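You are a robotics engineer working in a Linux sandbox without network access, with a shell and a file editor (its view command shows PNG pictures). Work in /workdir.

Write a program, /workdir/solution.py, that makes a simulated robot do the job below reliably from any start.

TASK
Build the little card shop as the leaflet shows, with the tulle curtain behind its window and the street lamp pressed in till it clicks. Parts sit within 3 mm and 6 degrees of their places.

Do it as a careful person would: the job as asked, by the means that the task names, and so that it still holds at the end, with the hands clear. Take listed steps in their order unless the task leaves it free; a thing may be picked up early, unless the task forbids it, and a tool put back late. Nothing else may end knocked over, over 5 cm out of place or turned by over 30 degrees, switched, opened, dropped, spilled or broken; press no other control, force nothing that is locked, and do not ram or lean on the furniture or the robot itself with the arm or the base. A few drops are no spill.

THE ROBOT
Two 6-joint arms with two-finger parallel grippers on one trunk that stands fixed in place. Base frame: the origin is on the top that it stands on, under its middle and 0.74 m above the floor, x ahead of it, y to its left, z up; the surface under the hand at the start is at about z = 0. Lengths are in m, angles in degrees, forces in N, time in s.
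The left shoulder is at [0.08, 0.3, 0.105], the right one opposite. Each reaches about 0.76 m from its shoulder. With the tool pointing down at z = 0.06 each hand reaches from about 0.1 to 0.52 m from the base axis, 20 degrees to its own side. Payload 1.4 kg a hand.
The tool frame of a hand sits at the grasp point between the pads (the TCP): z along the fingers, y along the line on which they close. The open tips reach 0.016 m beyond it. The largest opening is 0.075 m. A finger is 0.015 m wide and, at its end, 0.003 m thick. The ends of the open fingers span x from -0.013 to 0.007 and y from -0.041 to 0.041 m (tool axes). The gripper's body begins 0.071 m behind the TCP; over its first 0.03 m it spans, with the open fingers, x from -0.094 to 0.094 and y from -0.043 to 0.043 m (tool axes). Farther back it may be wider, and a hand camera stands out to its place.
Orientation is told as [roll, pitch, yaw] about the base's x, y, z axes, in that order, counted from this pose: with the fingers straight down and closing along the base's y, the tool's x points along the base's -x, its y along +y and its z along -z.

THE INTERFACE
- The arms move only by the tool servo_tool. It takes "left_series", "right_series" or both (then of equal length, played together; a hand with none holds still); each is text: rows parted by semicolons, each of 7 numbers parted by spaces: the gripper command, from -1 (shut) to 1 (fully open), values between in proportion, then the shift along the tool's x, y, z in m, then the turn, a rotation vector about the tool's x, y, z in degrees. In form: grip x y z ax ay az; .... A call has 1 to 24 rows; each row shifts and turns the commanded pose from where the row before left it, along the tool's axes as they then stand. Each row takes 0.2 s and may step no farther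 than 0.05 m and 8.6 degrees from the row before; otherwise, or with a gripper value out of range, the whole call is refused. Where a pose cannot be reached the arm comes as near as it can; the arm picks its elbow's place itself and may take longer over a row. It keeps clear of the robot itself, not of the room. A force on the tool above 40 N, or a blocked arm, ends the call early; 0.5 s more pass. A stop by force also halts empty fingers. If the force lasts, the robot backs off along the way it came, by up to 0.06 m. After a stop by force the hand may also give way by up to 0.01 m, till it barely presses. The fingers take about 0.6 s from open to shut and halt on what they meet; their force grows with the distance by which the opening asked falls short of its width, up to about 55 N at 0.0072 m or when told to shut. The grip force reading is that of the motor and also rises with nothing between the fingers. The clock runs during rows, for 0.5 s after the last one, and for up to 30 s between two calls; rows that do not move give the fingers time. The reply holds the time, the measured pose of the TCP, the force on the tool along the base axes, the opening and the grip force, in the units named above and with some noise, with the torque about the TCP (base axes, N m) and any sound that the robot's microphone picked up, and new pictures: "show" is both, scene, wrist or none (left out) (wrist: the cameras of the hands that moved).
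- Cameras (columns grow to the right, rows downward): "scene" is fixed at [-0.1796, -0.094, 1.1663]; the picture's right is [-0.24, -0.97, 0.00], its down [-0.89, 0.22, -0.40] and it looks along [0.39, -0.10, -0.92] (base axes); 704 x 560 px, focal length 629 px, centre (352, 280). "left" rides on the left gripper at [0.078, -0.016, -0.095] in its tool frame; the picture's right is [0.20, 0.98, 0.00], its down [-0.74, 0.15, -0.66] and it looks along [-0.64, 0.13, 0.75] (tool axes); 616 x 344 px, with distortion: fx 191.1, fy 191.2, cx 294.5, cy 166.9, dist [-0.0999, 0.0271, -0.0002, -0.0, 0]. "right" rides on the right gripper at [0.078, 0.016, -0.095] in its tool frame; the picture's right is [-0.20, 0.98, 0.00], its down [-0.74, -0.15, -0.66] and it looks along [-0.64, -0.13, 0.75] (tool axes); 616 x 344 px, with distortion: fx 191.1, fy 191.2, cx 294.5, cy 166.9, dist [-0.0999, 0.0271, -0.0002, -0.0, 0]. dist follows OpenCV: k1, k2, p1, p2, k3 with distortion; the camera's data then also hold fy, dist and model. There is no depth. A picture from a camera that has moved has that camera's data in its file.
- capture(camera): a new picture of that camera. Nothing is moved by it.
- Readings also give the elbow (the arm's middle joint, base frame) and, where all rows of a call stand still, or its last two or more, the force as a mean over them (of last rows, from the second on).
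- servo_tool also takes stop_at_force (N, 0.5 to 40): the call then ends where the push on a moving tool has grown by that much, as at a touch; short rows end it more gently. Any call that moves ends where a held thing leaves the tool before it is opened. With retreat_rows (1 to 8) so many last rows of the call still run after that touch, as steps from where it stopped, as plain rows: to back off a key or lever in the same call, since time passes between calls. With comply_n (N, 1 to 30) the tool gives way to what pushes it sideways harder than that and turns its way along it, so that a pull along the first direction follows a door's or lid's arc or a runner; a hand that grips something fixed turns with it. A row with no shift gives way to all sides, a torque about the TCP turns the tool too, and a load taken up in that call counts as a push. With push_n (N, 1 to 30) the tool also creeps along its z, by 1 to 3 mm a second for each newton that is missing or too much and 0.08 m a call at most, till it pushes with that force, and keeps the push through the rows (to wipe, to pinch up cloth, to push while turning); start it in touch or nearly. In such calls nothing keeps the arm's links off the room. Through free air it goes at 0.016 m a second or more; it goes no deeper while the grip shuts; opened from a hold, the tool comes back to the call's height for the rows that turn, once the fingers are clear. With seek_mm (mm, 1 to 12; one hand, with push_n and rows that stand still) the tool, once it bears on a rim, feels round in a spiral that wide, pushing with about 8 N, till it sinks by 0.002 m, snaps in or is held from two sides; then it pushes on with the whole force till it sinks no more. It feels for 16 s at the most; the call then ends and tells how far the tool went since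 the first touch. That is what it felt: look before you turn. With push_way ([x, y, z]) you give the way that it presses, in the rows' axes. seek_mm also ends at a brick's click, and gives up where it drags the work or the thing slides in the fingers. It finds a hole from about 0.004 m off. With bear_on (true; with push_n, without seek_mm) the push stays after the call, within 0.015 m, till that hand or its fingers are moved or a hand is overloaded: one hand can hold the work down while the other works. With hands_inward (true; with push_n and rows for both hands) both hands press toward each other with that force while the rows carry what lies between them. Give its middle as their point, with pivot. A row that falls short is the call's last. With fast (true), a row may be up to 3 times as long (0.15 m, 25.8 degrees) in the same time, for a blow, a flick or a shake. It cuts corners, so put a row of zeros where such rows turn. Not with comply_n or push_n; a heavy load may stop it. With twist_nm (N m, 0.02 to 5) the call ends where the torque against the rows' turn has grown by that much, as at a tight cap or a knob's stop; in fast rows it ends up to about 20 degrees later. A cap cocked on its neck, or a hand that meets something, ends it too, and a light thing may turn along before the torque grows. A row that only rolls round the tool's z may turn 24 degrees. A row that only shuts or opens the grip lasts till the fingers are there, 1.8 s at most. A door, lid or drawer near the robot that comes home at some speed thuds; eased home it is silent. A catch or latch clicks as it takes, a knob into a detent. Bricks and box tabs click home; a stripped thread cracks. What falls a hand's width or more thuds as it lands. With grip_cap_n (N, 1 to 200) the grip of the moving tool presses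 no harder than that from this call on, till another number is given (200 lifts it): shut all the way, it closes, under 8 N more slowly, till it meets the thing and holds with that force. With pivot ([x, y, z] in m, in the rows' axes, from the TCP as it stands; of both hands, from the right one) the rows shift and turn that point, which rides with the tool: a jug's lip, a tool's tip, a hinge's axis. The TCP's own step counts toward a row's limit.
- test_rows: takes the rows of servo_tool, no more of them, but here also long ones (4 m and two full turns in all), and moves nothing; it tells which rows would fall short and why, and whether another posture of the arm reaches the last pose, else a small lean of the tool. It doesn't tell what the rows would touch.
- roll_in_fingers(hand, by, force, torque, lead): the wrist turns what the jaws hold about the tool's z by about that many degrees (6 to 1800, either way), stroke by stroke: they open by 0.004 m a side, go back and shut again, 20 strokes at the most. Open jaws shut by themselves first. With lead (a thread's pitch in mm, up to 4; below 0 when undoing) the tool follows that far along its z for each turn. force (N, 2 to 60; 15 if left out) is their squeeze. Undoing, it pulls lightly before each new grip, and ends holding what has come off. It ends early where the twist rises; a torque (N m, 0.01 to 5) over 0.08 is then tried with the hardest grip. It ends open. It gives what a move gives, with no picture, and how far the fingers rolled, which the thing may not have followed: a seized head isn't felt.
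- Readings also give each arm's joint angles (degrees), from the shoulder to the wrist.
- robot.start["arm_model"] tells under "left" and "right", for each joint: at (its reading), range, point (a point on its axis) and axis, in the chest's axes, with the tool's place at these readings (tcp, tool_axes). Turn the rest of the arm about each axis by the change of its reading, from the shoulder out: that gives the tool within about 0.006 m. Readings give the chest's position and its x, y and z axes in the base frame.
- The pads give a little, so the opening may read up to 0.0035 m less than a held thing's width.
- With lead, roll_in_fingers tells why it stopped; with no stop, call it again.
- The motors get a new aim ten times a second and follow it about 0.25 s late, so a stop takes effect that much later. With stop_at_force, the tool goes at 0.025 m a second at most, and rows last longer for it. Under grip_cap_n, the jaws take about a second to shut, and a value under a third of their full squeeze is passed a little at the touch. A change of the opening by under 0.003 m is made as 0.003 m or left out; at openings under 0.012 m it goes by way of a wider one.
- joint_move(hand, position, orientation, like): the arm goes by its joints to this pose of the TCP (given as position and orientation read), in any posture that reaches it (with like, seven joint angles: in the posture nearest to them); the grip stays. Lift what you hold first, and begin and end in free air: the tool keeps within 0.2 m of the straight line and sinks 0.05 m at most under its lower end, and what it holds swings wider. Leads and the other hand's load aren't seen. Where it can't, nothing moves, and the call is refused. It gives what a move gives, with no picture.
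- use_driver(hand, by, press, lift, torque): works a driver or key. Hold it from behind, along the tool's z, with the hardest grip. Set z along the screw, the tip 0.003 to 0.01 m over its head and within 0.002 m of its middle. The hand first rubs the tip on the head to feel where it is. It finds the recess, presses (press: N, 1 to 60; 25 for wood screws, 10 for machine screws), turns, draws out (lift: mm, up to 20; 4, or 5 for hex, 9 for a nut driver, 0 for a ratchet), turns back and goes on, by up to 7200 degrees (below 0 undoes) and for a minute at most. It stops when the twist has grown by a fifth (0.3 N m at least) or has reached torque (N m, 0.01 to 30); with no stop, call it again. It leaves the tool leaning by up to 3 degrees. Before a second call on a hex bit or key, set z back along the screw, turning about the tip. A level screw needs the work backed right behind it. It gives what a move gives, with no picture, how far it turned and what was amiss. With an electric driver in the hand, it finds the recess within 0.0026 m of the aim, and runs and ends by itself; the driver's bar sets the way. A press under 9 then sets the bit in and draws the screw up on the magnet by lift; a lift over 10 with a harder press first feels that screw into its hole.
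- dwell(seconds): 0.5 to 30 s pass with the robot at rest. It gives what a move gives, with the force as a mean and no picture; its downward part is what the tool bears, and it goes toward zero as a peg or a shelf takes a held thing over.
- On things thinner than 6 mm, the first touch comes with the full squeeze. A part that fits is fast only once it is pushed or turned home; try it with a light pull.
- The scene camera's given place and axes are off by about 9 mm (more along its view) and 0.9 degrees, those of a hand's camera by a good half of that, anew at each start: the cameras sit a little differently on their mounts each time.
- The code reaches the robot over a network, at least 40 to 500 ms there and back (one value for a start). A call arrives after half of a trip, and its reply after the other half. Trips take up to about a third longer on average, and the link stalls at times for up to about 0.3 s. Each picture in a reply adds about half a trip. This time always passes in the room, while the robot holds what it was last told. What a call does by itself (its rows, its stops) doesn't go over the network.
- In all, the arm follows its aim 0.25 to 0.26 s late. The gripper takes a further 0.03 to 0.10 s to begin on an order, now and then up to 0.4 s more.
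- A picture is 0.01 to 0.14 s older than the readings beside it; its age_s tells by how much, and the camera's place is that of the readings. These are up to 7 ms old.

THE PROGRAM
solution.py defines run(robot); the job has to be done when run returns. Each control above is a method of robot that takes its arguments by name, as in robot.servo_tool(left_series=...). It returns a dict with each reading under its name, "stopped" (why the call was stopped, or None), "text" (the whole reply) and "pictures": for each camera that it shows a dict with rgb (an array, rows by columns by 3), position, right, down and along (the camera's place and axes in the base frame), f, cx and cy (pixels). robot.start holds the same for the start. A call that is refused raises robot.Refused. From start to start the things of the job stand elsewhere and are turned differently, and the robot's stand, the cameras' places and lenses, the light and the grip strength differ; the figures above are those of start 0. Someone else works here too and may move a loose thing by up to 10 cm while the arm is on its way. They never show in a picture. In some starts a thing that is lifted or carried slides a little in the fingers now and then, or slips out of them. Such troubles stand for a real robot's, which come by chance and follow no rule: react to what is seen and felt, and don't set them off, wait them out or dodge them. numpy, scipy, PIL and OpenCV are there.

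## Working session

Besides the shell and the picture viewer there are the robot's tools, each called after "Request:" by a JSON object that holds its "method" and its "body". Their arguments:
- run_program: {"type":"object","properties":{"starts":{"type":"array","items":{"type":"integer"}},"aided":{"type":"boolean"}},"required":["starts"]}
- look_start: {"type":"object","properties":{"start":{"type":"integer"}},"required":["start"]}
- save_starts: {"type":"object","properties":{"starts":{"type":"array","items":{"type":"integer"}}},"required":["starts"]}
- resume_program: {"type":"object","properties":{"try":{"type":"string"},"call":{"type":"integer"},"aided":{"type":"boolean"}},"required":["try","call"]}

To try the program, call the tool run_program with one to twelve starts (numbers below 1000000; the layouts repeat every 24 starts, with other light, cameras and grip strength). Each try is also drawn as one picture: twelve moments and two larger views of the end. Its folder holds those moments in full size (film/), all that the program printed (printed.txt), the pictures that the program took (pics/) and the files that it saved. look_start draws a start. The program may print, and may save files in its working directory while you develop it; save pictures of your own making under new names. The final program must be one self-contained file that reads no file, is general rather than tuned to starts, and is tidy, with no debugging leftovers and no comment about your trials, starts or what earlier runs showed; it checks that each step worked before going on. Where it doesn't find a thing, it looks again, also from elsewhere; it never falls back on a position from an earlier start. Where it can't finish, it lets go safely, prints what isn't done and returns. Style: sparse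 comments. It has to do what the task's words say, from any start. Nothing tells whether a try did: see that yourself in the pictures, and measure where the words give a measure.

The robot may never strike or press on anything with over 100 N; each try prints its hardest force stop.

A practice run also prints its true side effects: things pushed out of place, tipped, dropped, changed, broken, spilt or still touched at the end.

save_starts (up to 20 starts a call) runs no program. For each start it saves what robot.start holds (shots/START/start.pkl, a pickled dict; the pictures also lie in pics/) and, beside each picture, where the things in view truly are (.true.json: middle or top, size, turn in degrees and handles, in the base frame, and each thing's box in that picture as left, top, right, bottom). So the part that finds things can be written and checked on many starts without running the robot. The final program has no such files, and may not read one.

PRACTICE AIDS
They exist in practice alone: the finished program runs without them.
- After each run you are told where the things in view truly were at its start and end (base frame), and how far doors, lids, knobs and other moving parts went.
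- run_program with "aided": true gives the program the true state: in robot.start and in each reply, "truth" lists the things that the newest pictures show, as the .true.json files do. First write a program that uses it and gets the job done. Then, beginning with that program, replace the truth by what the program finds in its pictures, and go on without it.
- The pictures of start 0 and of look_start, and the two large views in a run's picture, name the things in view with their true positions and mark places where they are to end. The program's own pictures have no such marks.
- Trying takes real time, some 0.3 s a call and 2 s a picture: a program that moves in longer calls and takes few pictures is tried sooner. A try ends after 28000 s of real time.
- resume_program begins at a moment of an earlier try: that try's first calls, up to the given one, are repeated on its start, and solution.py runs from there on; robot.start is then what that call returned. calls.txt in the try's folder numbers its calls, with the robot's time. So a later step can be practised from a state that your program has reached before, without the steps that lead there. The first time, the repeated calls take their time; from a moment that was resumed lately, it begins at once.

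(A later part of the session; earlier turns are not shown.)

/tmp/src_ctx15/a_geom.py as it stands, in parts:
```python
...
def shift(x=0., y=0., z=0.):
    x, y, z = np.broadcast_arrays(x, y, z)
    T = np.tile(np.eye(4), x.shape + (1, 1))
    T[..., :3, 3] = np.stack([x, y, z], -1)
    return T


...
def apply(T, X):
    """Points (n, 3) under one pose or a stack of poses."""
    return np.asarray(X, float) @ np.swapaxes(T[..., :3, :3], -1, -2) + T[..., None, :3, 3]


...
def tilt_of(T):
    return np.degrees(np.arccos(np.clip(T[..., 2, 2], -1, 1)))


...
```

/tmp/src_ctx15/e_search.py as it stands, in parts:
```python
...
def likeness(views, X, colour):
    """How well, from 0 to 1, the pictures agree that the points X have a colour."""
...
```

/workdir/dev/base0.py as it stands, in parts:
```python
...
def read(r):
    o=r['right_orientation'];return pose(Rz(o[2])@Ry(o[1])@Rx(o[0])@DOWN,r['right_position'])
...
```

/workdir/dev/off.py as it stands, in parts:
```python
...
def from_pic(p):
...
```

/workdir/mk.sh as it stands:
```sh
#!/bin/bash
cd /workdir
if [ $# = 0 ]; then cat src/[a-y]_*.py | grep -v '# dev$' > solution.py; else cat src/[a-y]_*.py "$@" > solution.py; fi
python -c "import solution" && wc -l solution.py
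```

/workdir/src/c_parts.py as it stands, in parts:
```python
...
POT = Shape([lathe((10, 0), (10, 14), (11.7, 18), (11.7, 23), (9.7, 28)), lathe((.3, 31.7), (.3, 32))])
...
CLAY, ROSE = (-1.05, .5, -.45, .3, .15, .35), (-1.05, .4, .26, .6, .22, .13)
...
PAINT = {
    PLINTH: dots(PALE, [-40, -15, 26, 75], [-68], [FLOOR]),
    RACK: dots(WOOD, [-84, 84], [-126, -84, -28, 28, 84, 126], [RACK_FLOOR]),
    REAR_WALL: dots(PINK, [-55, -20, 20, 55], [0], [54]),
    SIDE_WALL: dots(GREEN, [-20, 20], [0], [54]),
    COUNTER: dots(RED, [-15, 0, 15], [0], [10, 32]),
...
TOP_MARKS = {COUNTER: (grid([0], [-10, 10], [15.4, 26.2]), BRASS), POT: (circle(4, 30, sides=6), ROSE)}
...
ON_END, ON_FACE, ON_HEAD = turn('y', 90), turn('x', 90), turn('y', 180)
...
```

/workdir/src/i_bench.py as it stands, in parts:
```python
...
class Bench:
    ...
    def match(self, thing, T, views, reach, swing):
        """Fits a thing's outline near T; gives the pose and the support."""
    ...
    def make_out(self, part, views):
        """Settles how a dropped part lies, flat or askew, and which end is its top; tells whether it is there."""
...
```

```bash
cd /workdir && cat src/c_parts.py; cat dev/tmp/g0.py dev/tmp/g1.py; cat dev/x7.py dev/inj.sh
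```

```text
# ---------------------------------------------------------------- the kit

FLOOR, POST_TOP, RAIL_TOP, RACK_FLOOR, RIDGE, LANTERN = 16., 101., 18., 6., 46., 63.
UP = (0, 0, 1)
POSTS = list(itertools.product((-72, 72), (-22, 62)))
SOCKETS = [oblong(-53.5, -14.5, 23.5, 44.5, FLOOR), oblong(-7.5, 59.5, -10, -6, FLOOR),
           oblong(-58.5, -17.5, -41, -37, FLOOR), circle(11.5, FLOOR, 26, 14),
           circle(10.5, FLOOR, 6, -58), circle(10.5, FLOOR, 46, -58), circle(9.5, FLOOR, -80, -60)]


def rectangle(x0, x1, z0, z1):
    return [(x0, z0), (x1, z0), (x1, z1), (x0, z1)]


def arch(radius, centre, x=0.):
    a = np.linspace(0, np.pi, 13)
    return [(x - radius, 0), (x + radius, 0), *zip(x + radius * np.cos(a), centre + radius * np.sin(a))]


def card(width, height, *openings):
    return Shape([panel(rectangle(-width / 2, width / 2, 0, height))],
                 [(upright(m, side * 1.5), (0, side, 0)) for m in openings for side in (1, -1)], step=2)


PLINTH = Shape([box(-100, 100, -80, 80, 0, FLOOR)]
               + [box(x - 7, x + 7, y - 7, y + 7, FLOOR, POST_TOP) for x, y in POSTS],
               [(outline, UP) for outline in SOCKETS], step=3)
RACK = Shape([box(-88, 88, -130, 130, 0, RACK_FLOOR)]
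             + [box(-80, 80, y - 8, y + 8, RACK_FLOOR, RAIL_TOP) for y in span(112, 56)],
             [(oblong(-80, 80, y - 2, y + 2, RAIL_TOP), UP) for y in span(112, 56)], step=4)
REAR_WALL, SIDE_WALL, SIGN = card(137, 84), card(77, 84), card(56, 36)
FRONT_WALL = card(137, 84, arch(16, 45, -38), rectangle(-4, 56, 14, 68))
CURTAIN = card(66, 78, rectangle(-28, 28, 14, 69))
GATE = Shape([panel(arch(20, 48))])
CARDS = CURTAIN, GATE, SIGN
COUNTER = Shape([box(-19, 19, -10, 10, 0, 34)])
CHIMNEY = Shape([box(-9, 9, -9, 9, 0, 34)])
DRESS_FORM = Shape([lathe((11, 0), (11, 7), (2.5, 10), (2.5, 19.5), (13, 19.5), (11.3, 30), (7.2, 42),
                          (9.7, 54), (9.5, 60.6), (2.5, 64), (2.5, 70))])
LAMP = Shape([lathe((9, 0), (9, 12), (3.8, 16.7), (3.8, 55.3), (6.6, 55.3), (7.4, 68.3), (8.7, 68.3), (.3, 76))])
POT = Shape([lathe((10, 0), (10, 14), (11.7, 18), (11.7, 23), (9.7, 28)), lathe((.3, 31.7), (.3, 32))])
ROOF = Shape([np.array([oblong(-85, 85, -55, 55, 0), oblong(-85, 85, -55, 55, 6),
                        oblong(-56, 56, -18, 18, 30)]), box(-52, 52, -15, 15, 30, RIDGE)],
             [(oblong(-44.5, 12.5, -2, 2, RIDGE), UP), (oblong(25.5, 44.5, -9.5, 9.5, RIDGE), UP)], step=2)

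# What the hand keeps out of: the leaflets, the scene camera's pole and the arm's own foot.
ROOM = Shape([np.array([oblong(x, 700, -1000, 500, z) for x, z in ((515, 0), (515, 60), (640, 280))]),
              box(-60, 55, -55, 55, 0, 500)], step=20)
ARM_FOOT = Shape([lathe((42, 0), (42, 150)) + BASE, box(-40, 40, -102, 102, 0, 8) + BASE], step=8)
UPPER_ARM = Shape([box(-26, 26, -26, 26, 40, 290)], step=20)
CAMERA = Shape([box(-10, 100, -5, 38, -140, -85)], step=8)


@functools.cache
def hand_shape(gap):
    """The fingers at an opening and the gripper's body, in the tool's frame."""
    sections = [(-70, -92, 23), (-60, -84, 23), (-48, -68, 23), (-25, -41, 12.5), (-11, -26, 7.5), (15, -7, 3)]
    fingers = [np.array([oblong(back, 6, *sorted([side * gap / 2, side * (gap / 2 + thick)]), z)
                         for z, back, thick in sections]) for side in (1, -1)]
    return Shape(fingers + [box(-96, 6, -44, 44, -101, -69), box(-80, -10, -35, 35, -200, -101)], step=3)


# Shade, redness and blueness (logarithms, against the bare table), then the spread of each.
RED, BRICK = (-1.2, 1, .25, .5, .3, .2), (-1.05, .42, -.25, .3, .15, .25)
SLATE, BLACK = (-.85, .1, .1, .2, .07, .07), (-1.45, .08, .03, .45, .12, .15)
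IRON, GLOW = (-1.6, -.03, 0, .5, .1, .15), (-.15, .02, -.35, .3, .08, .15)
CLAY, ROSE = (-1.05, .5, -.45, .3, .15, .35), (-1.05, .4, .26, .6, .22, .13)
GREY, PALE = (-.5, -.01, .19, .35, .05, .05), (0, -.05, .16, .2, .05, .05)
PINK, GREEN = (-.47, .2, .11, .2, .12, .07), (-.43, -.1, -.03, .2, .12, .07)
WOOD, HOLE = (-.35, .15, -.2, .25, .07, .13), (-1.7, .1, .2, .6, .17, .1)
BRASS = (-.1, .28, 0, .4, .2, .15)


def dots(colour, xs, ys, zs):
    return [(point, colour) for point in grid(xs, ys, zs)]


PAINT = {
    PLINTH: dots(PALE, [-40, -15, 26, 75], [-68], [FLOOR]),
    RACK: dots(WOOD, [-84, 84], [-126, -84, -28, 28, 84, 126], [RACK_FLOOR]),
    REAR_WALL: dots(PINK, [-55, -20, 20, 55], [0], [54]),
    SIDE_WALL: dots(GREEN, [-20, 20], [0], [54]),
    COUNTER: dots(RED, [-15, 0, 15], [0], [10, 32]),
    CHIMNEY: dots(BRICK, [0], [0], [6, 16]) + dots(SLATE, [0], [0], [33]),
    DRESS_FORM: dots(BLACK, [0], [0], [4, 25, 42, 56]),
    LAMP: dots(IRON, [0], [0], [6, 25, 42]) + dots(GLOW, [0], [0], [61]),
    POT: dots(CLAY, [0], [0], [4, 14]) + dots(ROSE, [0], [0], [28]),
    ROOF: (dots(GREY, [-45, -30, 0, 18], [-9, 9], [RIDGE]) + dots(HOLE, [35], [0], [RIDGE])
           + dots(PALE, [-70, 0, 70], [-40, 40], [15])),
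}
# What tells the top from the bottom.
TOP_MARKS = {COUNTER: (grid([0], [-10, 10], [15.4, 26.2]), BRASS), POT: (circle(4, 30, sides=6), ROSE)}


# For parts that may fall over: how they come to lie, and at what heights they are gripped then.
ON_END, ON_FACE, ON_HEAD = turn('y', 90), turn('x', 90), turn('y', 180)
FALLEN = {COUNTER: ([ON_END, ON_FACE], [22, 26, 17, 12]), CHIMNEY: ([ON_END], [22, 26, 17, 12]),
          POT: ([turn('y', 85), ON_HEAD], [20, 17, 12]), DRESS_FORM: ([turn('y', 95)], [56, 25, 4]),
          LAMP: ([ON_END], [66, 6])}


def attitudes(shape):
    """The ways in which a shape rests with its middle over the origin, upright first."""
    out = [EYE]
    for R in FALLEN.get(shape, [[]])[0]:
        corners = apply(R, shape.corners)
        out.append(shift(*-(corners.min(0) + corners.max(0))[:2] / 2, -corners[:, 2].min()) @ R)
    return out


def jams(shape, side):
    """Poses of a card that has one corner in its slot and rides on the rim with the other."""
    out, lean = grid(range(1, 17, 2), span(12, 2)).T
    half = shape.high[0]
    return (shift(z=4) @ turn('x', lean) @ shift(side * (half - out), 0, -4)
            @ turn('y', side * np.degrees(np.arctan2(8, 2 * half - out))) @ shift(-side * half))


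class Thing:
    """Something that rests on the table, on another thing or in the hand; turns: its symmetry."""

    def __init__(self, name, shape, turns=1):
        self.name, self.shape, self.turns, self.round = name, shape, turns, turns > 4
        self.base, self.local, self.dropped = None, None, False

    @property
    def pose(self):
        return self.local if self.base is None else self.base.pose @ self.local

    @property
    def middle(self):
        return apply(self.pose, [self.shape.middle])[0]

    def put(self, pose, base=None):
        self.base, self.local = base, pose if base is None else inv(base.pose) @ pose


class Site:
    """A place for a part: where it enters its host (None: the table), and how far it goes in."""

    def __init__(self, host, mouth, depth, attitude=EYE):
        self.host, self.mouth, self.depth, self.attitude = host, mouth, depth, attitude
        self.local = shift(*mouth) @ shift(z=-depth) @ attitude

    @property
    def pose(self):
        return self.local if self.host is None else self.host.pose @ self.local

    def turned(self, angle):
        return Site(self.host, self.mouth, self.depth, self.attitude @ turn('z', angle))


class Part(Thing):
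    """A piece of the kit; holds: the (x, z) at which it may be gripped, best first.

    A card is noted as upright in its slot; sway tells how far its top leans out of that.
    """

    def __init__(self, name, shape, turns, home, holds, slot=None):
        super().__init__(name, shape, turns)
        self.home, self.holds, self.slot = home, np.array(holds), slot
        self.seated, self.settings, self.failures, self.sway, self.bias = False, 0, [], 0, 0

    @property
    def play(self):
        """By how much the fingers open wider than the part to pick it up."""
        return max(20, 2 * abs(self.sway) + 9)

    @property
    def depth(self):
        """How deep it sits in what carries it."""
        return next((site.depth for site in (self.home, self.slot) if site and site.host is self.base), 0)


def kit(plinth, rack):
    """The parts in the leaflet's order."""
    def floor(x, y):
        return Site(plinth, (x, y, FLOOR), 8)

    def grooves(x, y, yaw=0):
        return Site(plinth, (x, y, POST_TOP), POST_TOP - FLOOR, turn('z', yaw))

    def slot(x, y):
        return Site(rack, (x, y, RAIL_TOP), RAIL_TOP - RACK_FLOOR)
    roof = Part('roof', ROOF, 1, Site(plinth, (0, 20, POST_TOP), 6), grid([0, 15, -15], [47]))
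    side = grid([0, 10, -10], [70, 77])
    front = [(-17, 76), (0, 80), (-17, 67), (-17, 58), (-32, 76), (20, 80)]
    return [
        Part('counter', COUNTER, 2, floor(-34, 34), grid([0, 7], [31, 36])),
        Part('dress form', DRESS_FORM, 24, floor(26, 14), [(0, 54), (0, 63)]),
        Part('curtain', CURTAIN, 2, floor(26, -8), grid([18, -18], [77]), slot(40, -112)),
        Part('rear wall', REAR_WALL, 2, grooves(0, 62), grid([0, 20, -20], [66, 76, 56]), slot(0, 112)),
        Part('left wall', SIDE_WALL, 2, grooves(-72, 20, 90), side, slot(-40, 0)),
        Part('right wall', SIDE_WALL, 2, grooves(72, 20, 90), side, slot(40, -56)),
        Part('gate', GATE, 2, floor(-38, -39), [(0, 60)], slot(-50, -112)),
        Part('front wall', FRONT_WALL, 1, grooves(0, -22), front, slot(0, 56)),
        Part('left pot', POT, 24, floor(6, -58), [(0, 27)]),
        Part('right pot', POT, 24, floor(46, -58), [(0, 27)]),
        Part('lamp', LAMP, 24, floor(-80, -60), [(0, 23), (0, LANTERN)]),
        roof,
        Part('chimney', CHIMNEY, 4, Site(roof, (35, 0, RIDGE), 8), grid([0], [28, 33])),
        Part('sign', SIGN, 2, Site(roof, (-16, 0, RIDGE), 8), grid([0, 10, -10], [31, 34]), slot(-45, -56)),
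    ]
# collect find episodes of dropped solids
import sys,re;sys.path.insert(0,'/workdir/dev')
from rl import *
out=[]
for d in sorted(glob.glob('/workdir/runs/05[29]_*')+glob.glob('/workdir/runs/06*')):
    r=d.split('/')[-1];L,V=load(r);txt=open(d+'/dev.txt').read()
    for m in re.finditer(r'search ([a-z ]+) \d[^\n]*\n(?:   locate [^\n]*\n)?FOUND[^\n]* pic (\d+)',txt):
        i,n=int(m[2]),m[1]
        if i<=len(L) and i>45 and n in KIT and n!='roof':
            P=L[i-8:i];T=L[min(i,len(L)-1)]['things'][n][0];Pt=[t for p in L[:i] for t in tr(p,'plinth')][-1]
            A=P[-1]['things']['plinth'][0]@inv(shift(Pt['centre'][0]*1000,Pt['centre'][1]*1000,0)@turn('z',Pt['yaw']))
            ts=[(apply(A,[np.array(t['centre'])*1000])[0],t['tilt']) for p in P for t in tr(p,n)]
            out.append((r,n,i,min(ts,key=lambda t:np.linalg.norm(t[0]-T[:3,3])) if ts else (np.zeros(3),-1),P))
print(len(out));pickle.dump(out,open('/tmp/found.pkl','wb'))
import sys,time;sys.path.insert(0,'/workdir/dev')
from off import *
import solution
np.set_printoptions(precision=1,suppress=True,linewidth=200)
E=pickle.load(open('/tmp/found.pkl','rb'))
def one(k):
    r,n,i,(c,tilt),P=E[k];V=[View(p,p['gap']*1000,Kinematics(p['model'])) for p in P]
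    b=from_pic(P[3]);t=b.by[n];t.dropped=True;t.seated=False;t.put(t.pose);near=P[-1]['things'][n][0][:3,3]
    if not b.search(t,V[:4],near): return '%s %s %d not found %.2f %.2f true %s %d'%(r,n,i,*b.found,c,tilt)
    s='%s %s %d search %.2f %.2f off %.0f tilt %.0f |'%(r,n,i,*b.found,np.linalg.norm(t.middle-c),tilt_of(t.pose))
    ok=b.make_out(t,V[4:])
    return s+' %s %.2f off %s tilt %.0f/%d %s'%(ok,b.support,t.middle-c,tilt_of(t.pose),tilt,'<<<' if abs(tilt_of(t.pose)-tilt)>8 or not ok else '')
from multiprocessing import Pool
with Pool(2) as Q:
    for l in Q.imap(one,[k for k,e in enumerate(E) if len(sys.argv)<2 or sys.argv[1] in e[1]]): print(l,flush=True)

# drop injection
DROP = {'counter', 'dress form', 'left pot', 'right pot', 'lamp', 'roof', 'chimney'}
ARMED = [None]; PHASE = ['']; RNG = [None]
def phase(name, label, cls=Builder):
    f = getattr(cls, name)
    def g(self, *a, **k):
        if RNG[0] is None: RNG[0] = np.random.default_rng(int(abs(self.arm.q.sum()) * 1000))
        if name == 'lift' and self.load.name in DROP:
            DROP.discard(self.load.name); ARMED[0] = [['lift', 1], ['lift', 1], ['lift', 1], ['line_up', 0], ['line_up', 1], ['line_up', 1]][RNG[0].integers(6)]
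        PHASE[0] = label
        try: return f(self, *a, **k)
        finally: PHASE[0] = ''
    setattr(cls, name, g)
phase('lift', 'lift'); phase('line_up', 'line_up')
_send3 = Arm.send
def _send4(self, path, **o):
    path = np.reshape(path, (-1, 6))
    if ARMED[0] and ARMED[0][0] == PHASE[0] and (len(path) > 2 or PHASE[0] == 'lift'):
        ARMED[0][1] -= 1
        if ARMED[0][1] < 0:
            ARMED[0] = None; k = int(RNG[0].integers(len(path) // 3, len(path)))
            _send3(self, path[:k + 1]); b = B[0]
            print('DROP', b.load.name, PHASE[0], b.load.pose[:3, 3].round(0))
            self.opening = self.gap + 11; _send3(self, self.aim); self.opening = 0; _send3(self, self.aim)
            raise Trouble('dropped')
    return _send3(self, path, **o)
Arm.send = _send4
_work = Builder.work
def _work2(self, due):
    for _ in range(6):
        try: return _work(self, due)
        except Trouble as t:
            part = due(); print('GIVE UP', t)
            if self.load or part.name == 'roof' or part.slot: raise
            self.missing, self.unchecked = [], []; self.parts.remove(part); self.recover(None)
Builder.work = _work2
_find = Builder.find
def _find2(self, thing):
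    try: _find(self, thing)
    finally:
        if thing.name in NAMES and TRUTH.get(NAMES[thing.name]):
            t = min((t for _, t in TRUTH[NAMES[thing.name]]), key=lambda t: np.linalg.norm(np.array(t['centre']) * 1000 - thing.middle))
            c = apply(self.plinth.pose @ inv(TRUTH['shop plinth'][0][0]), [np.array(t['centre']) * 1000])[0]
            print('FOUND off %.0f z %.0f/%.0f tilt %.0f/%d pic %d' % (np.linalg.norm(c - thing.middle), thing.middle[2], c[2], tilt_of(thing.pose), t['tilt'], len(LOG)))
Builder.find = _find2
for f in runs/$1_*/dev.txt; do echo -n $f; grep -E "^DROP|^FOUND|GIVE UP|^Trouble|^Stopping|^The " $f | grep -v ": dropped" | sed 's/Trouble with the //; s/stopped in row.*(right hand): //' | cut -c1-50 | uniq -c | awk '{$1=($1>1?"x"$1:"");printf "%s |",$0}' | sed 's/ DROP/\n  /g; s/FOUND //g' | cut -c1-400; echo; done
```

```bash
cd /workdir && python - <<'E'
s=open('dev/tmp/g0.py').read()
s=s.replace("P=L[i-8:i];T=L[min(i,len(L)-1)]['things'][n][0];","P=L[i-8:i];T=(L[min(i,len(L)-1)]['things'].get(n) or L[i-1]['things'][n])[0];")
open('dev/tmp/g0.py','w').write(s)
E
./mk.sh dev/hook.py dev/x6.py; time python dev/tmp/g0.py && time timeout 560 python dev/tmp/g1.py; cat dev/ed.py; nproc
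```

```text
2286 solution.py
65
052_start52 counter 50 search 0.65 0.78 off 3 tilt 90 | True 0.84 off [ 3.   0.4 -0.1] tilt 90/90 
052_start52 dress form 81 search 0.58 0.64 off 514 tilt 95 | True 0.57 off [ 102.5 -503.4   11.7] tilt 95/-1 <<<
052_start52 left pot 172 search 0.35 0.55 off 130 tilt 85 | True 0.42 off [ -24.  -128.8    3.6] tilt 85/0 <<<
052_start52 right pot 199 search 0.33 0.65 off 1 tilt 180 | True 0.68 off [-1.2 -0.6  0. ] tilt 0/180 <<<
052_start52 right pot 209 search 0.41 0.65 off 1 tilt 180 | True 0.59 off [ 1.5 -0.3 -1.8] tilt 3/180 <<<
052_start52 right pot 221 search 0.39 0.66 off 1 tilt 180 | True 0.59 off [ 0.7 -0.5  0. ] tilt 0/180 <<<
052_start52 lamp 242 search 0.55 0.66 off 1 tilt 0 | True 0.65 off [ 0.7 -0.1  0.2] tilt 0/0 
052_start53 counter 50 search 0.66 0.73 off 1 tilt 90 | True 0.64 off [-0.1 -0.9  0.1] tilt 89/90 
052_start53 dress form 75 search 0.57 0.67 off 2 tilt 95 | True 0.53 off [-1.  -0.8  0.2] tilt 95/95 
052_start53 dress form 86 search 0.58 0.61 off 2 tilt 95 | True 0.70 off [-1.3  0.4 -0.1] tilt 95/95 
052_start53 left pot 174 search 0.49 0.61 off 1 tilt 85 | True 0.56 off [ 0.5 -1.1  0.1] tilt 85/86 
052_start53 left pot 190 search 0.69 0.56 off 2 tilt 85 | True 0.49 off [ 1.8 -0.8 -1.8] tilt 91/86 
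052_start53 right pot 215 search 0.40 0.71 off 3 tilt 85 | True 0.45 off [-0.7 -0.1 -0.4] tilt 85/86 
052_start53 lamp 277 search 0.38 0.46 off 77 tilt 0 | False 0.24 off [ -4.5 -78.8  13.8] tilt 0/64 <<<
def sub(p, old, new):
    p='/workdir/'+('' if '/' in p else 'src/')+p+('' if p.endswith('.py') else '.py');s=open(p).read(); assert s.count(old)==1, (p, old[:60], s.count(old)); open(p,'w').write(s.replace(old,new))
def between(p, a, b, new):
    p='/workdir/'+('' if '/' in p else 'src/')+p+('' if p.endswith('.py') else '.py');s=open(p).read(); i=s.index(a); j=s.index(b, i) if b else len(s); open(p,'w').write(s[:i]+new+s[j:])
2
real	0m3.945s
user	0m1.370s
sys	0m2.425s
multiprocessing.pool.RemoteTraceback: 
"""
Traceback (most recent call last):
  File "/workdir/dev/tmp/g1.py", line 8, in one
    b=from_pic(P[3]);t=b.by[n];t.dropped=True;t.seated=False;t.put(t.pose);near=P[-1]['things'][n][0][:3,3]
  File "/workdir/dev/off.py", line 11, in from_pic
    T,loc=th[t.name]
          ~~^^^^^^^^
KeyError: 'lamp'
"""

The above exception was the direct cause of the following exception:

Traceback (most recent call last):
  File "/workdir/dev/tmp/g1.py", line 15, in <module>
    for l in Q.imap(one,[k for k,e in enumerate(E) if len(sys.argv)<2 or sys.argv[1] in e[1]]): print(l,flush=True)
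             ~~~~~~^^^^^^^^^^^^^^^^^^^^^^^^^^^^^^^^^^^^^^^^^^^^^^^^^^^^^^^^^^^^^^^^^^^^^^^^^^^
KeyError: 'lamp'

real	1m9.544s
user	2m13.627s
sys	0m2.908s
```

```bash
cd /workdir && cat dev/off.py; cat src/e_search.py; sed -n '/^def fit(/,$p' src/d_view.py
```

```text
"""offline builder from a logged picture or snapshot"""
from rl import *
class Fake:
    start=pickle.load(open('/workdir/shots/0/start.pkl','rb'))
    def servo_tool(self,**k): return dict(self.start,stopped=None,text="")
    def test_rows(self,**k): return {'text':'ok'}
def from_pic(p):
    b=Builder(Fake());b.margin=14;b.arm.model=Kinematics(p['model']);b.arm.q=b.arm.aim=p['q'];b.arm.gap=b.arm.opening=p['gap']*1000
    th=p['things'];b.plinth.put(th['plinth'][0]);b.rack.put(th['rack'][0])
    for t in b.parts:
        T,loc=th[t.name]
        if loc is not None: t.base,t.local,b.load=b.arm,loc,t
        elif np.linalg.norm((T-t.home.pose)[:3,3])<12: t.put(T,t.home.host);t.seated=True
        elif t.slot and abs(T[2,3]-6)<3: t.put(T,b.rack)
        else: t.put(T)
    b.by={t.name:t for t in b.parts}
    return b
def from_state(run,n):
    S=pickle.load(open(f'/workdir/runs/{rn(run)}/calls.pkl','rb'))[1];S=S[min(S,key=lambda k:abs(k-n))]
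    b=Builder(Fake());a=b.arm;b.margin=14;a.model=Kinematics(S['model']);vars(a).update(S['arm']);a.q=a.aim
    by={t.name:t for t in [b.plinth,b.rack]+b.parts};b.by=dict(by);by['arm']=a;by[None]=None
    for n,(base,local) in S['things'].items(): by[n].base,by[n].local=by[base],local
    b.load=by[S['load']]
    for n,f in S['flags'].items(): by[n].seated,by[n].dropped=f[:2]
    return b


# ---------------------------------------------------------------- searching the table

CELL = 3
TABLE = grid(range(-180, 480, CELL), range(-900, 90, CELL), [0]).reshape(220, 330, 3)


def tints(view):
    """Each pixel's shade, redness and blueness against the bare table; NaN on the hand itself."""
    hand = np.zeros(view.grey.shape, np.uint8)
    for rings in view.fingers[0].lofts:
        for piece in zip(rings, rings[1:]):
            X = apply(inv(view.camera) @ view.hand, np.linspace(*piece, 6).reshape(-1, 3))
            if X[:, 2].min() > 5:
                cv2.fillConvexPoly(hand, cv2.convexHull(view.pixel(X).astype(np.int32)), 1)
    hand = cv2.dilate(hand, np.ones((9, 9))) > 0
    colour = np.where(hand[..., None], np.nan, np.log(view.rgb + 10))
    uv = view.pixel(apply(inv(view.camera), TABLE[60:210:4, 80:280:4].reshape(-1, 3)))
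    mat = sample(colour, uv[view.inside(uv)])
    mat = mat[mat[:, 0] - mat[:, 2] > .12]
    if len(mat) < 20:
        return colour * np.nan
    mat = np.median(mat[mat[:, 1] >= np.median(mat[:, 1]) - .3], 0)
    return (colour - mat) @ np.float32([[0, 1, 0], [1, -1, -1], [0, 0, 1]])


def likeness(views, X, colour):
    """How well, from 0 to 1, the pictures agree that the points X have a colour."""
    votes, total = 0., .5
    for view in views:
        if view.tints is None:
            view.tints = tints(view)
        local = apply(inv(view.camera), X.reshape(-1, 3))
        uv = view.pixel(local)
        k = view.inside(uv)
        vote = np.full(len(uv), np.nan)
        vote[k] = np.exp(-(((sample(view.tints, uv[k]) - colour[:3]) / colour[3:]) ** 2).sum(1) / 4)
        weight = np.isfinite(vote) / (1 + (np.linalg.norm(local, axis=1) / 400) ** 4)
        votes, total = votes + np.nan_to_num(vote) * weight, total + weight
    return (votes / total).reshape(X.shape[:-1]).astype(np.float32)


def colour_peaks(paint, views, yaws, allowed, count):
    """The likeliest poses on the table for a thing with coloured points, and their scores."""
    maps = {}
    scores = np.zeros((len(yaws),) + TABLE.shape[:2], np.float32)
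    for point, colour in paint:
        key = round(point[2]), colour
        if key not in maps:
            maps[key] = np.log(likeness(views, TABLE + [0, 0, point[2]], colour) + .08)
        for score, (x, y, _) in zip(scores, apply(turn('z', yaws), [point])[:, 0] / CELL):
            score += cv2.warpAffine(maps[key], np.float32([[1, 0, -y], [0, 1, -x]]), score.shape[::-1],
                                    borderValue=-2.5)
    best, peaks = np.exp(scores.max(0) / len(paint)) * allowed, []
    for _ in range(count):
        i, j = np.unravel_index(best.argmax(), best.shape)
        peaks.append((best[i, j], shift(*TABLE[i, j]) @ turn('z', yaws[scores[:, i, j].argmax()])))
        best[np.linalg.norm(TABLE - TABLE[i, j], axis=2) < 25] = 0
    return peaks
def fit(shape, T, sights, ranges, spread, blur=.7, about=np.eye(4)):
    """Tries all offsets from T that the six ranges make in the frame about, and aligns the best."""
    offsets = grid(*ranges)
    poses = T @ about @ frame(offsets) @ inv(about)
    best = poses[(score_poses(shape, T, poses, sights, blur) - 1e-6 * np.abs(offsets).sum(1)).argmax()]
    return align(shape, best, sights, T, spread, (2 + 1.5 * blur, 2, 1.5), about)


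class Imprint:
    """The edges that a part shows in the hand, as points in the tool's frame."""

    def __init__(self, view, shape, local, screens):
        field = view.edge_field(.7)
        uv = np.argwhere(np.linalg.norm(field, axis=2) > .45)[:, ::-1]
        uv = uv[view.inside(uv)]
        camera = inv(view.hand @ local) @ view.camera
        share = shape.depth(camera[:3, 3], apply(camera, view.ray(uv) * 400), .6)
        X = apply(view.camera, view.ray(uv) * 400 * share[:, None])
        k = np.flatnonzero(share < 1)
        k = k[~view.hidden(X[k], screens, 1.5)]
        k = k[::len(k) // 400 + 1]
        self.points, self.edges = apply(inv(view.hand), X[k]), field[uv[k, 1], uv[k, 0]]

    def follow(self, view, screens):
        """The part's motion in the tool's frame: it slides mostly downward, and turns between the pads."""
        k = ~view.hidden(apply(view.hand, self.points), screens, 3)
        down = unit(-view.hand[2, :3] * [1, 0, 1])
        ways = np.array([np.cross([0, 1, 0], down), down, (0, 0, 0)])

        def score(slides, blur):
            motions = shift(*(slides @ ways).T) @ turn('y', slides[:, 2])
            seen = sample(view.edge_field(blur), view.pixel(apply(inv(view.camera) @ view.hand @ motions, self.points[k])))
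            match = (seen * self.edges[k]).sum((1, 2)) / ((self.edges[k] ** 2).sum() + 25)
            return match - np.linalg.norm(slides * [.012, .004, .004], axis=1), motions
        if k.sum() < 30:
            return EYE
        slides = grid(span(4, 1), range(-3, 13), span(8, 1))
        slides = slides[score(slides, 1.)[0].argmax()] + grid(*[span(1, .25)] * 3)
        (scores, motions), (still, _) = score(slides, .7), score(np.zeros((1, 3)), .7)
        self.dbg = still[0], scores.max(), slides[scores.argmax()]  # dev
        if scores.max() < still[0] + .1:
            return EYE
        self.points = apply(motions[scores.argmax()], self.points)
        return motions[scores.argmax()]


def fit_askew(shape, T, sights):
    """Fits a part that may lean any way near T; its support is marked down for that freedom."""
    about = inv(T) @ shift(*apply(T, [shape.middle])[0])
    ranges = span(5, 2.5), span(5, 2.5), span(5, 2.5) + 2.5, span(30, 10), span(30, 10), 0
    T, support = fit(shape, T, sights[-5:], ranges, (5, 5, 5, 20, 20, 10), 1., about)
    return T, support - .1
```

```bash
cd /workdir && python - <<'E'
s=open('dev/off.py').read()
s=s.replace("    for t in b.parts:\n        T,loc=th[t.name]","    b.parts=[t for t in b.parts if t.name in th]\n    for t in b.parts:\n        T,loc=th[t.name]")
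open('dev/off.py','w').write(s)
s=open('dev/tmp/g1.py').read()
s=s.replace("    b=from_pic(P[3]);","    if n not in P[3]['things'] or n not in P[-1]['things']: return 'skip'\n    b=from_pic(P[3]);")
s=s.replace("    ok=b.make_out(t,V[4:])\n","""    if 'pot' in n:
        T=b.match(t,t.pose,V[4:],6,9);F=b.match(t,T[0]@shift(z=t.shape.high[2])@ON_HEAD,V[4:],4.5,0)
        for U,su in (T,F): s+=' [t%.0f s%.2f rose %.2f paint %s]'%(tilt_of(U),su,likeness(V[4:],apply(U,TOP_MARKS[POT][0]),ROSE).mean(),' '.join('%.2f'%likeness(V[4:],apply(U,[p]),c)[0] for p,c in PAINT[POT]))
    ok=b.make_out(t,V[4:])
""")
open('dev/tmp/g1.py','w').write(s)
E
time timeout 570 python dev/tmp/g1.py
```

```text
052_start52 counter 50 search 0.65 0.78 off 3 tilt 90 | True 0.84 off [ 3.   0.4 -0.1] tilt 90/90 
052_start52 dress form 81 search 0.58 0.64 off 514 tilt 95 | True 0.57 off [ 102.5 -503.4   11.7] tilt 95/-1 <<<
052_start52 left pot 172 search 0.35 0.55 off 130 tilt 85 | [t85 s0.42 rose 0.64 paint 0.13 0.11 0.62] [t95 s0.35 rose 0.61 paint 0.14 0.13 0.61] True 0.42 off [ -24.  -128.8    3.6] tilt 85/0 <<<
052_start52 right pot 199 search 0.33 0.65 off 1 tilt 180 | [t180 s0.68 rose 0.02 paint 0.23 0.33 0.02] [t0 s0.40 rose 0.03 paint 0.35 0.30 0.03] True 0.68 off [-1.2 -0.6  0. ] tilt 0/180 <<<
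052_start52 right pot 209 search 0.41 0.65 off 1 tilt 180 | [t180 s0.59 rose 0.01 paint 0.24 0.22 0.01] [t0 s0.37 rose 0.03 paint 0.60 0.24 0.04] True 0.59 off [ 1.5 -0.3 -1.8] tilt 3/180 <<<
052_start52 right pot 221 search 0.39 0.66 off 1 tilt 180 | [t180 s0.59 rose 0.02 paint 0.27 0.36 0.01] [t0 s0.39 rose 0.03 paint 0.62 0.38 0.03] True 0.59 off [ 0.7 -0.5  0. ] tilt 0/180 <<<
052_start52 lamp 242 search 0.55 0.66 off 1 tilt 0 | True 0.65 off [ 0.7 -0.1  0.2] tilt 0/0 
052_start53 counter 50 search 0.66 0.73 off 1 tilt 90 | True 0.64 off [-0.1 -0.9  0.1] tilt 89/90 
052_start53 dress form 75 search 0.57 0.67 off 2 tilt 95 | True 0.53 off [-1.  -0.8  0.2] tilt 95/95 
052_start53 dress form 86 search 0.58 0.61 off 2 tilt 95 | True 0.70 off [-1.3  0.4 -0.1] tilt 95/95 
052_start53 left pot 174 search 0.49 0.61 off 1 tilt 85 | [t85 s0.56 rose 0.47 paint 0.35 0.27 0.38] [t95 s0.47 rose 0.05 paint 0.43 0.27 0.02] True 0.56 off [ 0.5 -1.1  0.1] tilt 85/86 
052_start53 left pot 190 search 0.69 0.56 off 2 tilt 85 | [t85 s0.42 rose 0.24 paint 0.47 0.26 0.09] [t95 s0.35 rose 0.07 paint 0.41 0.25 0.06] True 0.49 off [ 1.8 -0.8 -1.8] tilt 91/86 
052_start53 right pot 215 search 0.40 0.71 off 3 tilt 85 | [t85 s0.45 rose 0.68 paint 0.22 0.21 0.43] [t95 s0.42 rose 0.11 paint 0.19 0.22 0.07] True 0.45 off [-0.7 -0.1 -0.4] tilt 85/86 
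052_start53 lamp 277 search 0.38 0.46 off 77 tilt 0 | False 0.24 off [ -4.5 -78.8  13.8] tilt 0/64 <<<
052_start53 chimney 321 search 0.36 0.72 off 1 tilt 90 | True 0.73 off [-0.6 -0.5 -1.2] tilt 90/90 
052_start54 counter 58 search 0.67 0.77 off 2 tilt 90 | True 0.74 off [ 1.2 -0.5  0.5] tilt 90/90 
052_start54 dress form 81 search 0.55 0.63 off 2 tilt 95 | True 0.58 off [ 1.2  0.2 -0.3] tilt 95/95 
052_start54 left pot 184 search 0.71 0.37 off 3 tilt 85 | [t85 s0.35 rose 0.67 paint 0.41 0.40 0.63] [t95 s0.30 rose 0.15 paint 0.02 0.39 0.05] False 0.38 off [-0.6  0.3 -0.4] tilt 50/69 <<<
052_start54 right pot 205 search 0.73 0.39 off 6 tilt 85 | [t85 s0.28 rose 0.20 paint 0.16 0.62 0.11] [t95 s0.31 rose 0.62 paint 0.70 0.63 0.27] False 0.28 off [-0.2 -2.4  2.6] tilt 95/69 <<<
052_start54 lamp 255 search 0.39 0.42 off 48 tilt 90 | False 0.35 off [-23.3 -43.5 -24.9] tilt 90/40 <<<
052_start54 lamp 295 search 0.42 0.42 off 41 tilt 90 | False 0.27 off [-11.5  34.7 -24.9] tilt 90/40 <<<
052_start54 lamp 335 search 0.34 0.57 off 30 tilt 0 | False 0.19 off [-33.7  -8.8  10.7] tilt 27/40 <<<
052_start54 lamp 367 search 0.35 0.53 off 114 tilt 0 | False 0.27 off [  43.5 -102.8    4.1] tilt 0/40 <<<
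052_start54 lamp 403 search 0.40 0.40 off 46 tilt 90 | False 0.39 off [-28.4 -19.7 -24.9] tilt 90/40 <<<
052_start54 lamp 439 not found 0.39 0.34 true [ 297.4 -279.5   49.9] 40
052_start54 chimney 465 search 0.35 0.61 off 2 tilt 90 | True 0.80 off [-0.  -0.4  0.2] tilt 90/90 
059_start10 counter 57 search 0.79 0.70 off 1 tilt 90 | True 0.80 off [-0.3  0.   0.7] tilt 90/90 
059_start10 dress form 89 search 0.39 0.40 off 281 tilt 95 | False 0.28 off [ 52.3 269.7  17.1] tilt 95/95 <<<
059_start10 right pot 175 search 0.57 0.60 off 2 tilt 85 | [t85 s0.48 rose 0.38 paint 0.53 0.52 0.24] [t95 s0.46 rose 0.03 paint 0.20 0.51 0.01] True 0.48 off [ 1.6 -0.3 -0.1] tilt 85/86 
059_start10 right pot 185 search 0.53 0.60 off 3 tilt 85 | [t85 s0.53 rose 0.47 paint 0.35 0.44 0.50] [t95 s0.45 rose 0.03 paint 0.24 0.42 0.01] True 0.53 off [ 3.6 -0.6  0.5] tilt 85/86 
059_start10 right pot 195 search 0.55 0.64 off 3 tilt 85 | [t85 s0.52 rose 0.41 paint 0.54 0.40 0.18] [t95 s0.40 rose 0.01 paint 0.26 0.40 0.01] True 0.52 off [ 1.7 -0.5  0.5] tilt 85/86 
059_start10 right pot 205 search 0.51 0.68 off 2 tilt 85 | [t85 s0.58 rose 0.35 paint 0.46 0.44 0.17] [t95 s0.50 rose 0.02 paint 0.35 0.44 0.01] True 0.58 off [ 2.3 -1.2  0.5] tilt 85/86 
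059_start10 right pot 215 search 0.51 0.59 off 2 tilt 85 | [t85 s0.51 rose 0.34 paint 0.53 0.42 0.26] [t95 s0.45 rose 0.03 paint 0.33 0.42 0.01] True 0.51 off [ 1.7 -1.3  0.4] tilt 85/86 
059_start10 lamp 260 search 0.60 0.63 off 2 tilt 90 | True 0.76 off [ 0.9 -0.8 -0.7] tilt 90/91 
059_start10 chimney 314 search 0.38 0.74 off 1 tilt 90 | True 0.79 off [-0.2  0.9 -0.5] tilt 90/90 
059_start11 dress form 85 search 0.51 0.73 off 1 tilt 95 | True 0.72 off [-1.6 -0.6 -0.6] tilt 95/95 
059_start11 left pot 180 search 0.55 0.62 off 1 tilt 85 | [t85 s0.55 rose 0.37 paint 0.34 0.42 0.46] [t95 s0.45 rose 0.02 paint 0.17 0.43 0.01] True 0.55 off [-0.1  0.1  0.5] tilt 85/86 
059_start11 right pot 211 search 0.42 0.63 off 0 tilt 180 | [t180 s0.59 rose 0.02 paint 0.20 0.49 0.01] [t0 s0.35 rose 0.04 paint 0.51 0.52 0.04] True 0.59 off [-0.4 -1.4 -0.2] tilt 0/180 <<<
059_start11 lamp 235 search 0.61 0.69 off 3 tilt 90 | True 0.58 off [-1.8 -1.4  1. ] tilt 90/90 
059_start12 counter 50 search 0.66 0.71 off 1 tilt 90 | True 0.70 off [ 1.  -0.6 -0.8] tilt 90/90 
059_start12 dress form 81 search 0.58 0.62 off 1 tilt 95 | True 0.56 off [ 1.6  2.2 -0. ] tilt 95/95 
059_start12 left pot 189 search 0.61 0.44 off 2 tilt 85 | [t85 s0.39 rose 0.40 paint 0.21 0.29 0.44] [t95 s0.28 rose 0.14 paint 0.23 0.34 0.09] False 0.39 off [ 1.9 -1.7  1.3] tilt 85/66 <<<
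059_start12 left pot 212 search 0.44 0.58 off 2 tilt 180 | [t180 s0.65 rose 0.04 paint 0.18 0.30 0.03] [t0 s0.42 rose 0.04 paint 0.30 0.30 0.05] True 0.65 off [-0.3 -0.6 -0.5] tilt 0/180 <<<
059_start12 lamp 246 search 0.56 0.69 off 2 tilt 90 | True 0.69 off [-1.3  1.2 -0.3] tilt 90/90 
059_start7 left pot 146 search 0.40 0.45 off 1 tilt 180 | [t180 s0.55 rose 0.45 paint 0.04 0.27 0.32] [t0 s0.00 rose 0.67 paint 0.18 0.32 0.30] True 0.55 off [-0.7 -1.6  0.3] tilt 0/0 
059_start7 lamp 173 search 0.50 0.61 off 2 tilt 0 | True 0.57 off [-1.8  1.5  0.2] tilt 0/0 
059_start7 lamp 194 search 0.56 0.84 off 3 tilt 90 | True 0.70 off [-1.4  2.2  0.3] tilt 90/91 
059_start7 lamp 205 search 0.55 0.81 off 3 tilt 90 | True 0.71 off [-1.   2.2 -0.3] tilt 90/91 
059_start7 chimney 303 search 0.64 0.81 off 0 tilt 0 | True 0.62 off [-0.2  0.5  0.3] tilt 0/0 
059_start8 counter 79 search 0.59 0.42 off 9 tilt 0 | True 0.49 off [-0.2 -1.7 -0.8] tilt 25/26 
059_start8 dress form 126 search 0.44 0.75 off 2 tilt 95 | True 0.70 off [1.2 1.3 0.1] tilt 95/95 
059_start8 dress form 134 search 0.46 0.68 off 1 tilt 95 | True 0.66 off [ 0.7  0.6 -0.2] tilt 95/95 
059_start8 left pot 221 search 0.51 0.60 off 1 tilt 85 | [t85 s0.53 rose 0.45 paint 0.27 0.27 0.37] [t95 s0.41 rose 0.08 paint 0.22 0.26 0.04] True 0.53 off [ 1.3 -0.6  0.8] tilt 85/86 
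059_start8 left pot 234 search 0.56 0.63 off 1 tilt 85 | [t85 s0.60 rose 0.63 paint 0.32 0.32 0.59] [t95 s0.46 rose 0.07 paint 0.10 0.31 0.03] True 0.60 off [ 0.4 -1.9  0.8] tilt 85/86 
059_start8 right pot 259 search 0.58 0.48 off 3 tilt 85 | [t85 s0.44 rose 0.57 paint 0.32 0.29 0.50] [t95 s0.36 rose 0.03 paint 0.19 0.29 0.01] True 0.44 off [-3.6  0.1  0.2] tilt 85/86 
059_start8 right pot 269 search 0.58 0.60 off 4 tilt 85 | [t85 s0.44 rose 0.60 paint 0.28 0.28 0.65] [t95 s0.40 rose 0.09 paint 0.32 0.27 0.03] True 0.45 off [-4.4 -1.4 -1. ] tilt 68/86 <<<
059_start8 right pot 279 search 0.57 0.42 off 4 tilt 85 | [t85 s0.49 rose 0.54 paint 0.39 0.30 0.62] [t95 s0.38 rose 0.02 paint 0.26 0.30 0.02] True 0.49 off [-3.1  0.1  0.8] tilt 85/86 
059_start8 lamp 310 search 0.54 0.70 off 2 tilt 0 | True 0.64 off [-2.3 -0.5  1.3] tilt 0/0 
059_start8 chimney 359 search 0.57 0.56 off 2 tilt 0 | True 0.41 off [1.  1.7 0.5] tilt 0/180 <<<
059_start9 counter 50 search 0.58 0.78 off 1 tilt 90 | True 0.69 off [-1.1  0.3  0.3] tilt 90/90 
059_start9 left pot 154 search 0.71 0.45 off 2 tilt 85 | [t85 s0.45 rose 0.58 paint 0.57 0.60 0.63] [t95 s0.27 rose 0.12 paint 0.12 0.59 0.01] True 0.53 off [ 0.4  0.1 -0.2] tilt 64/63 
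059_start9 right pot 180 search 0.48 0.51 off 1 tilt 85 | [t85 s0.41 rose 0.38 paint 0.48 0.34 0.18] [t95 s0.45 rose 0.02 paint 0.29 0.34 0.00] True 0.41 off [-0.7 -0.2  0.4] tilt 85/86 
059_start9 right pot 201 search 0.69 0.47 off 2 tilt 85 | [t85 s0.51 rose 0.62 paint 0.32 0.33 0.49] [t95 s0.38 rose 0.19 paint 0.06 0.33 0.04] True 0.51 off [0.2 1.4 0. ] tilt 85/86 
059_start9 lamp 226 search 0.41 0.58 off 1 tilt 90 | True 0.64 off [0.8 0.6 0.1] tilt 90/91 
059_start9 chimney 287 search 0.29 0.67 off 1 tilt 90 | True 0.81 off [ 0.1  0.3 -0.1] tilt 90/90 
real	5m23.762s
user	10m24.364s
sys	0m11.919s
```

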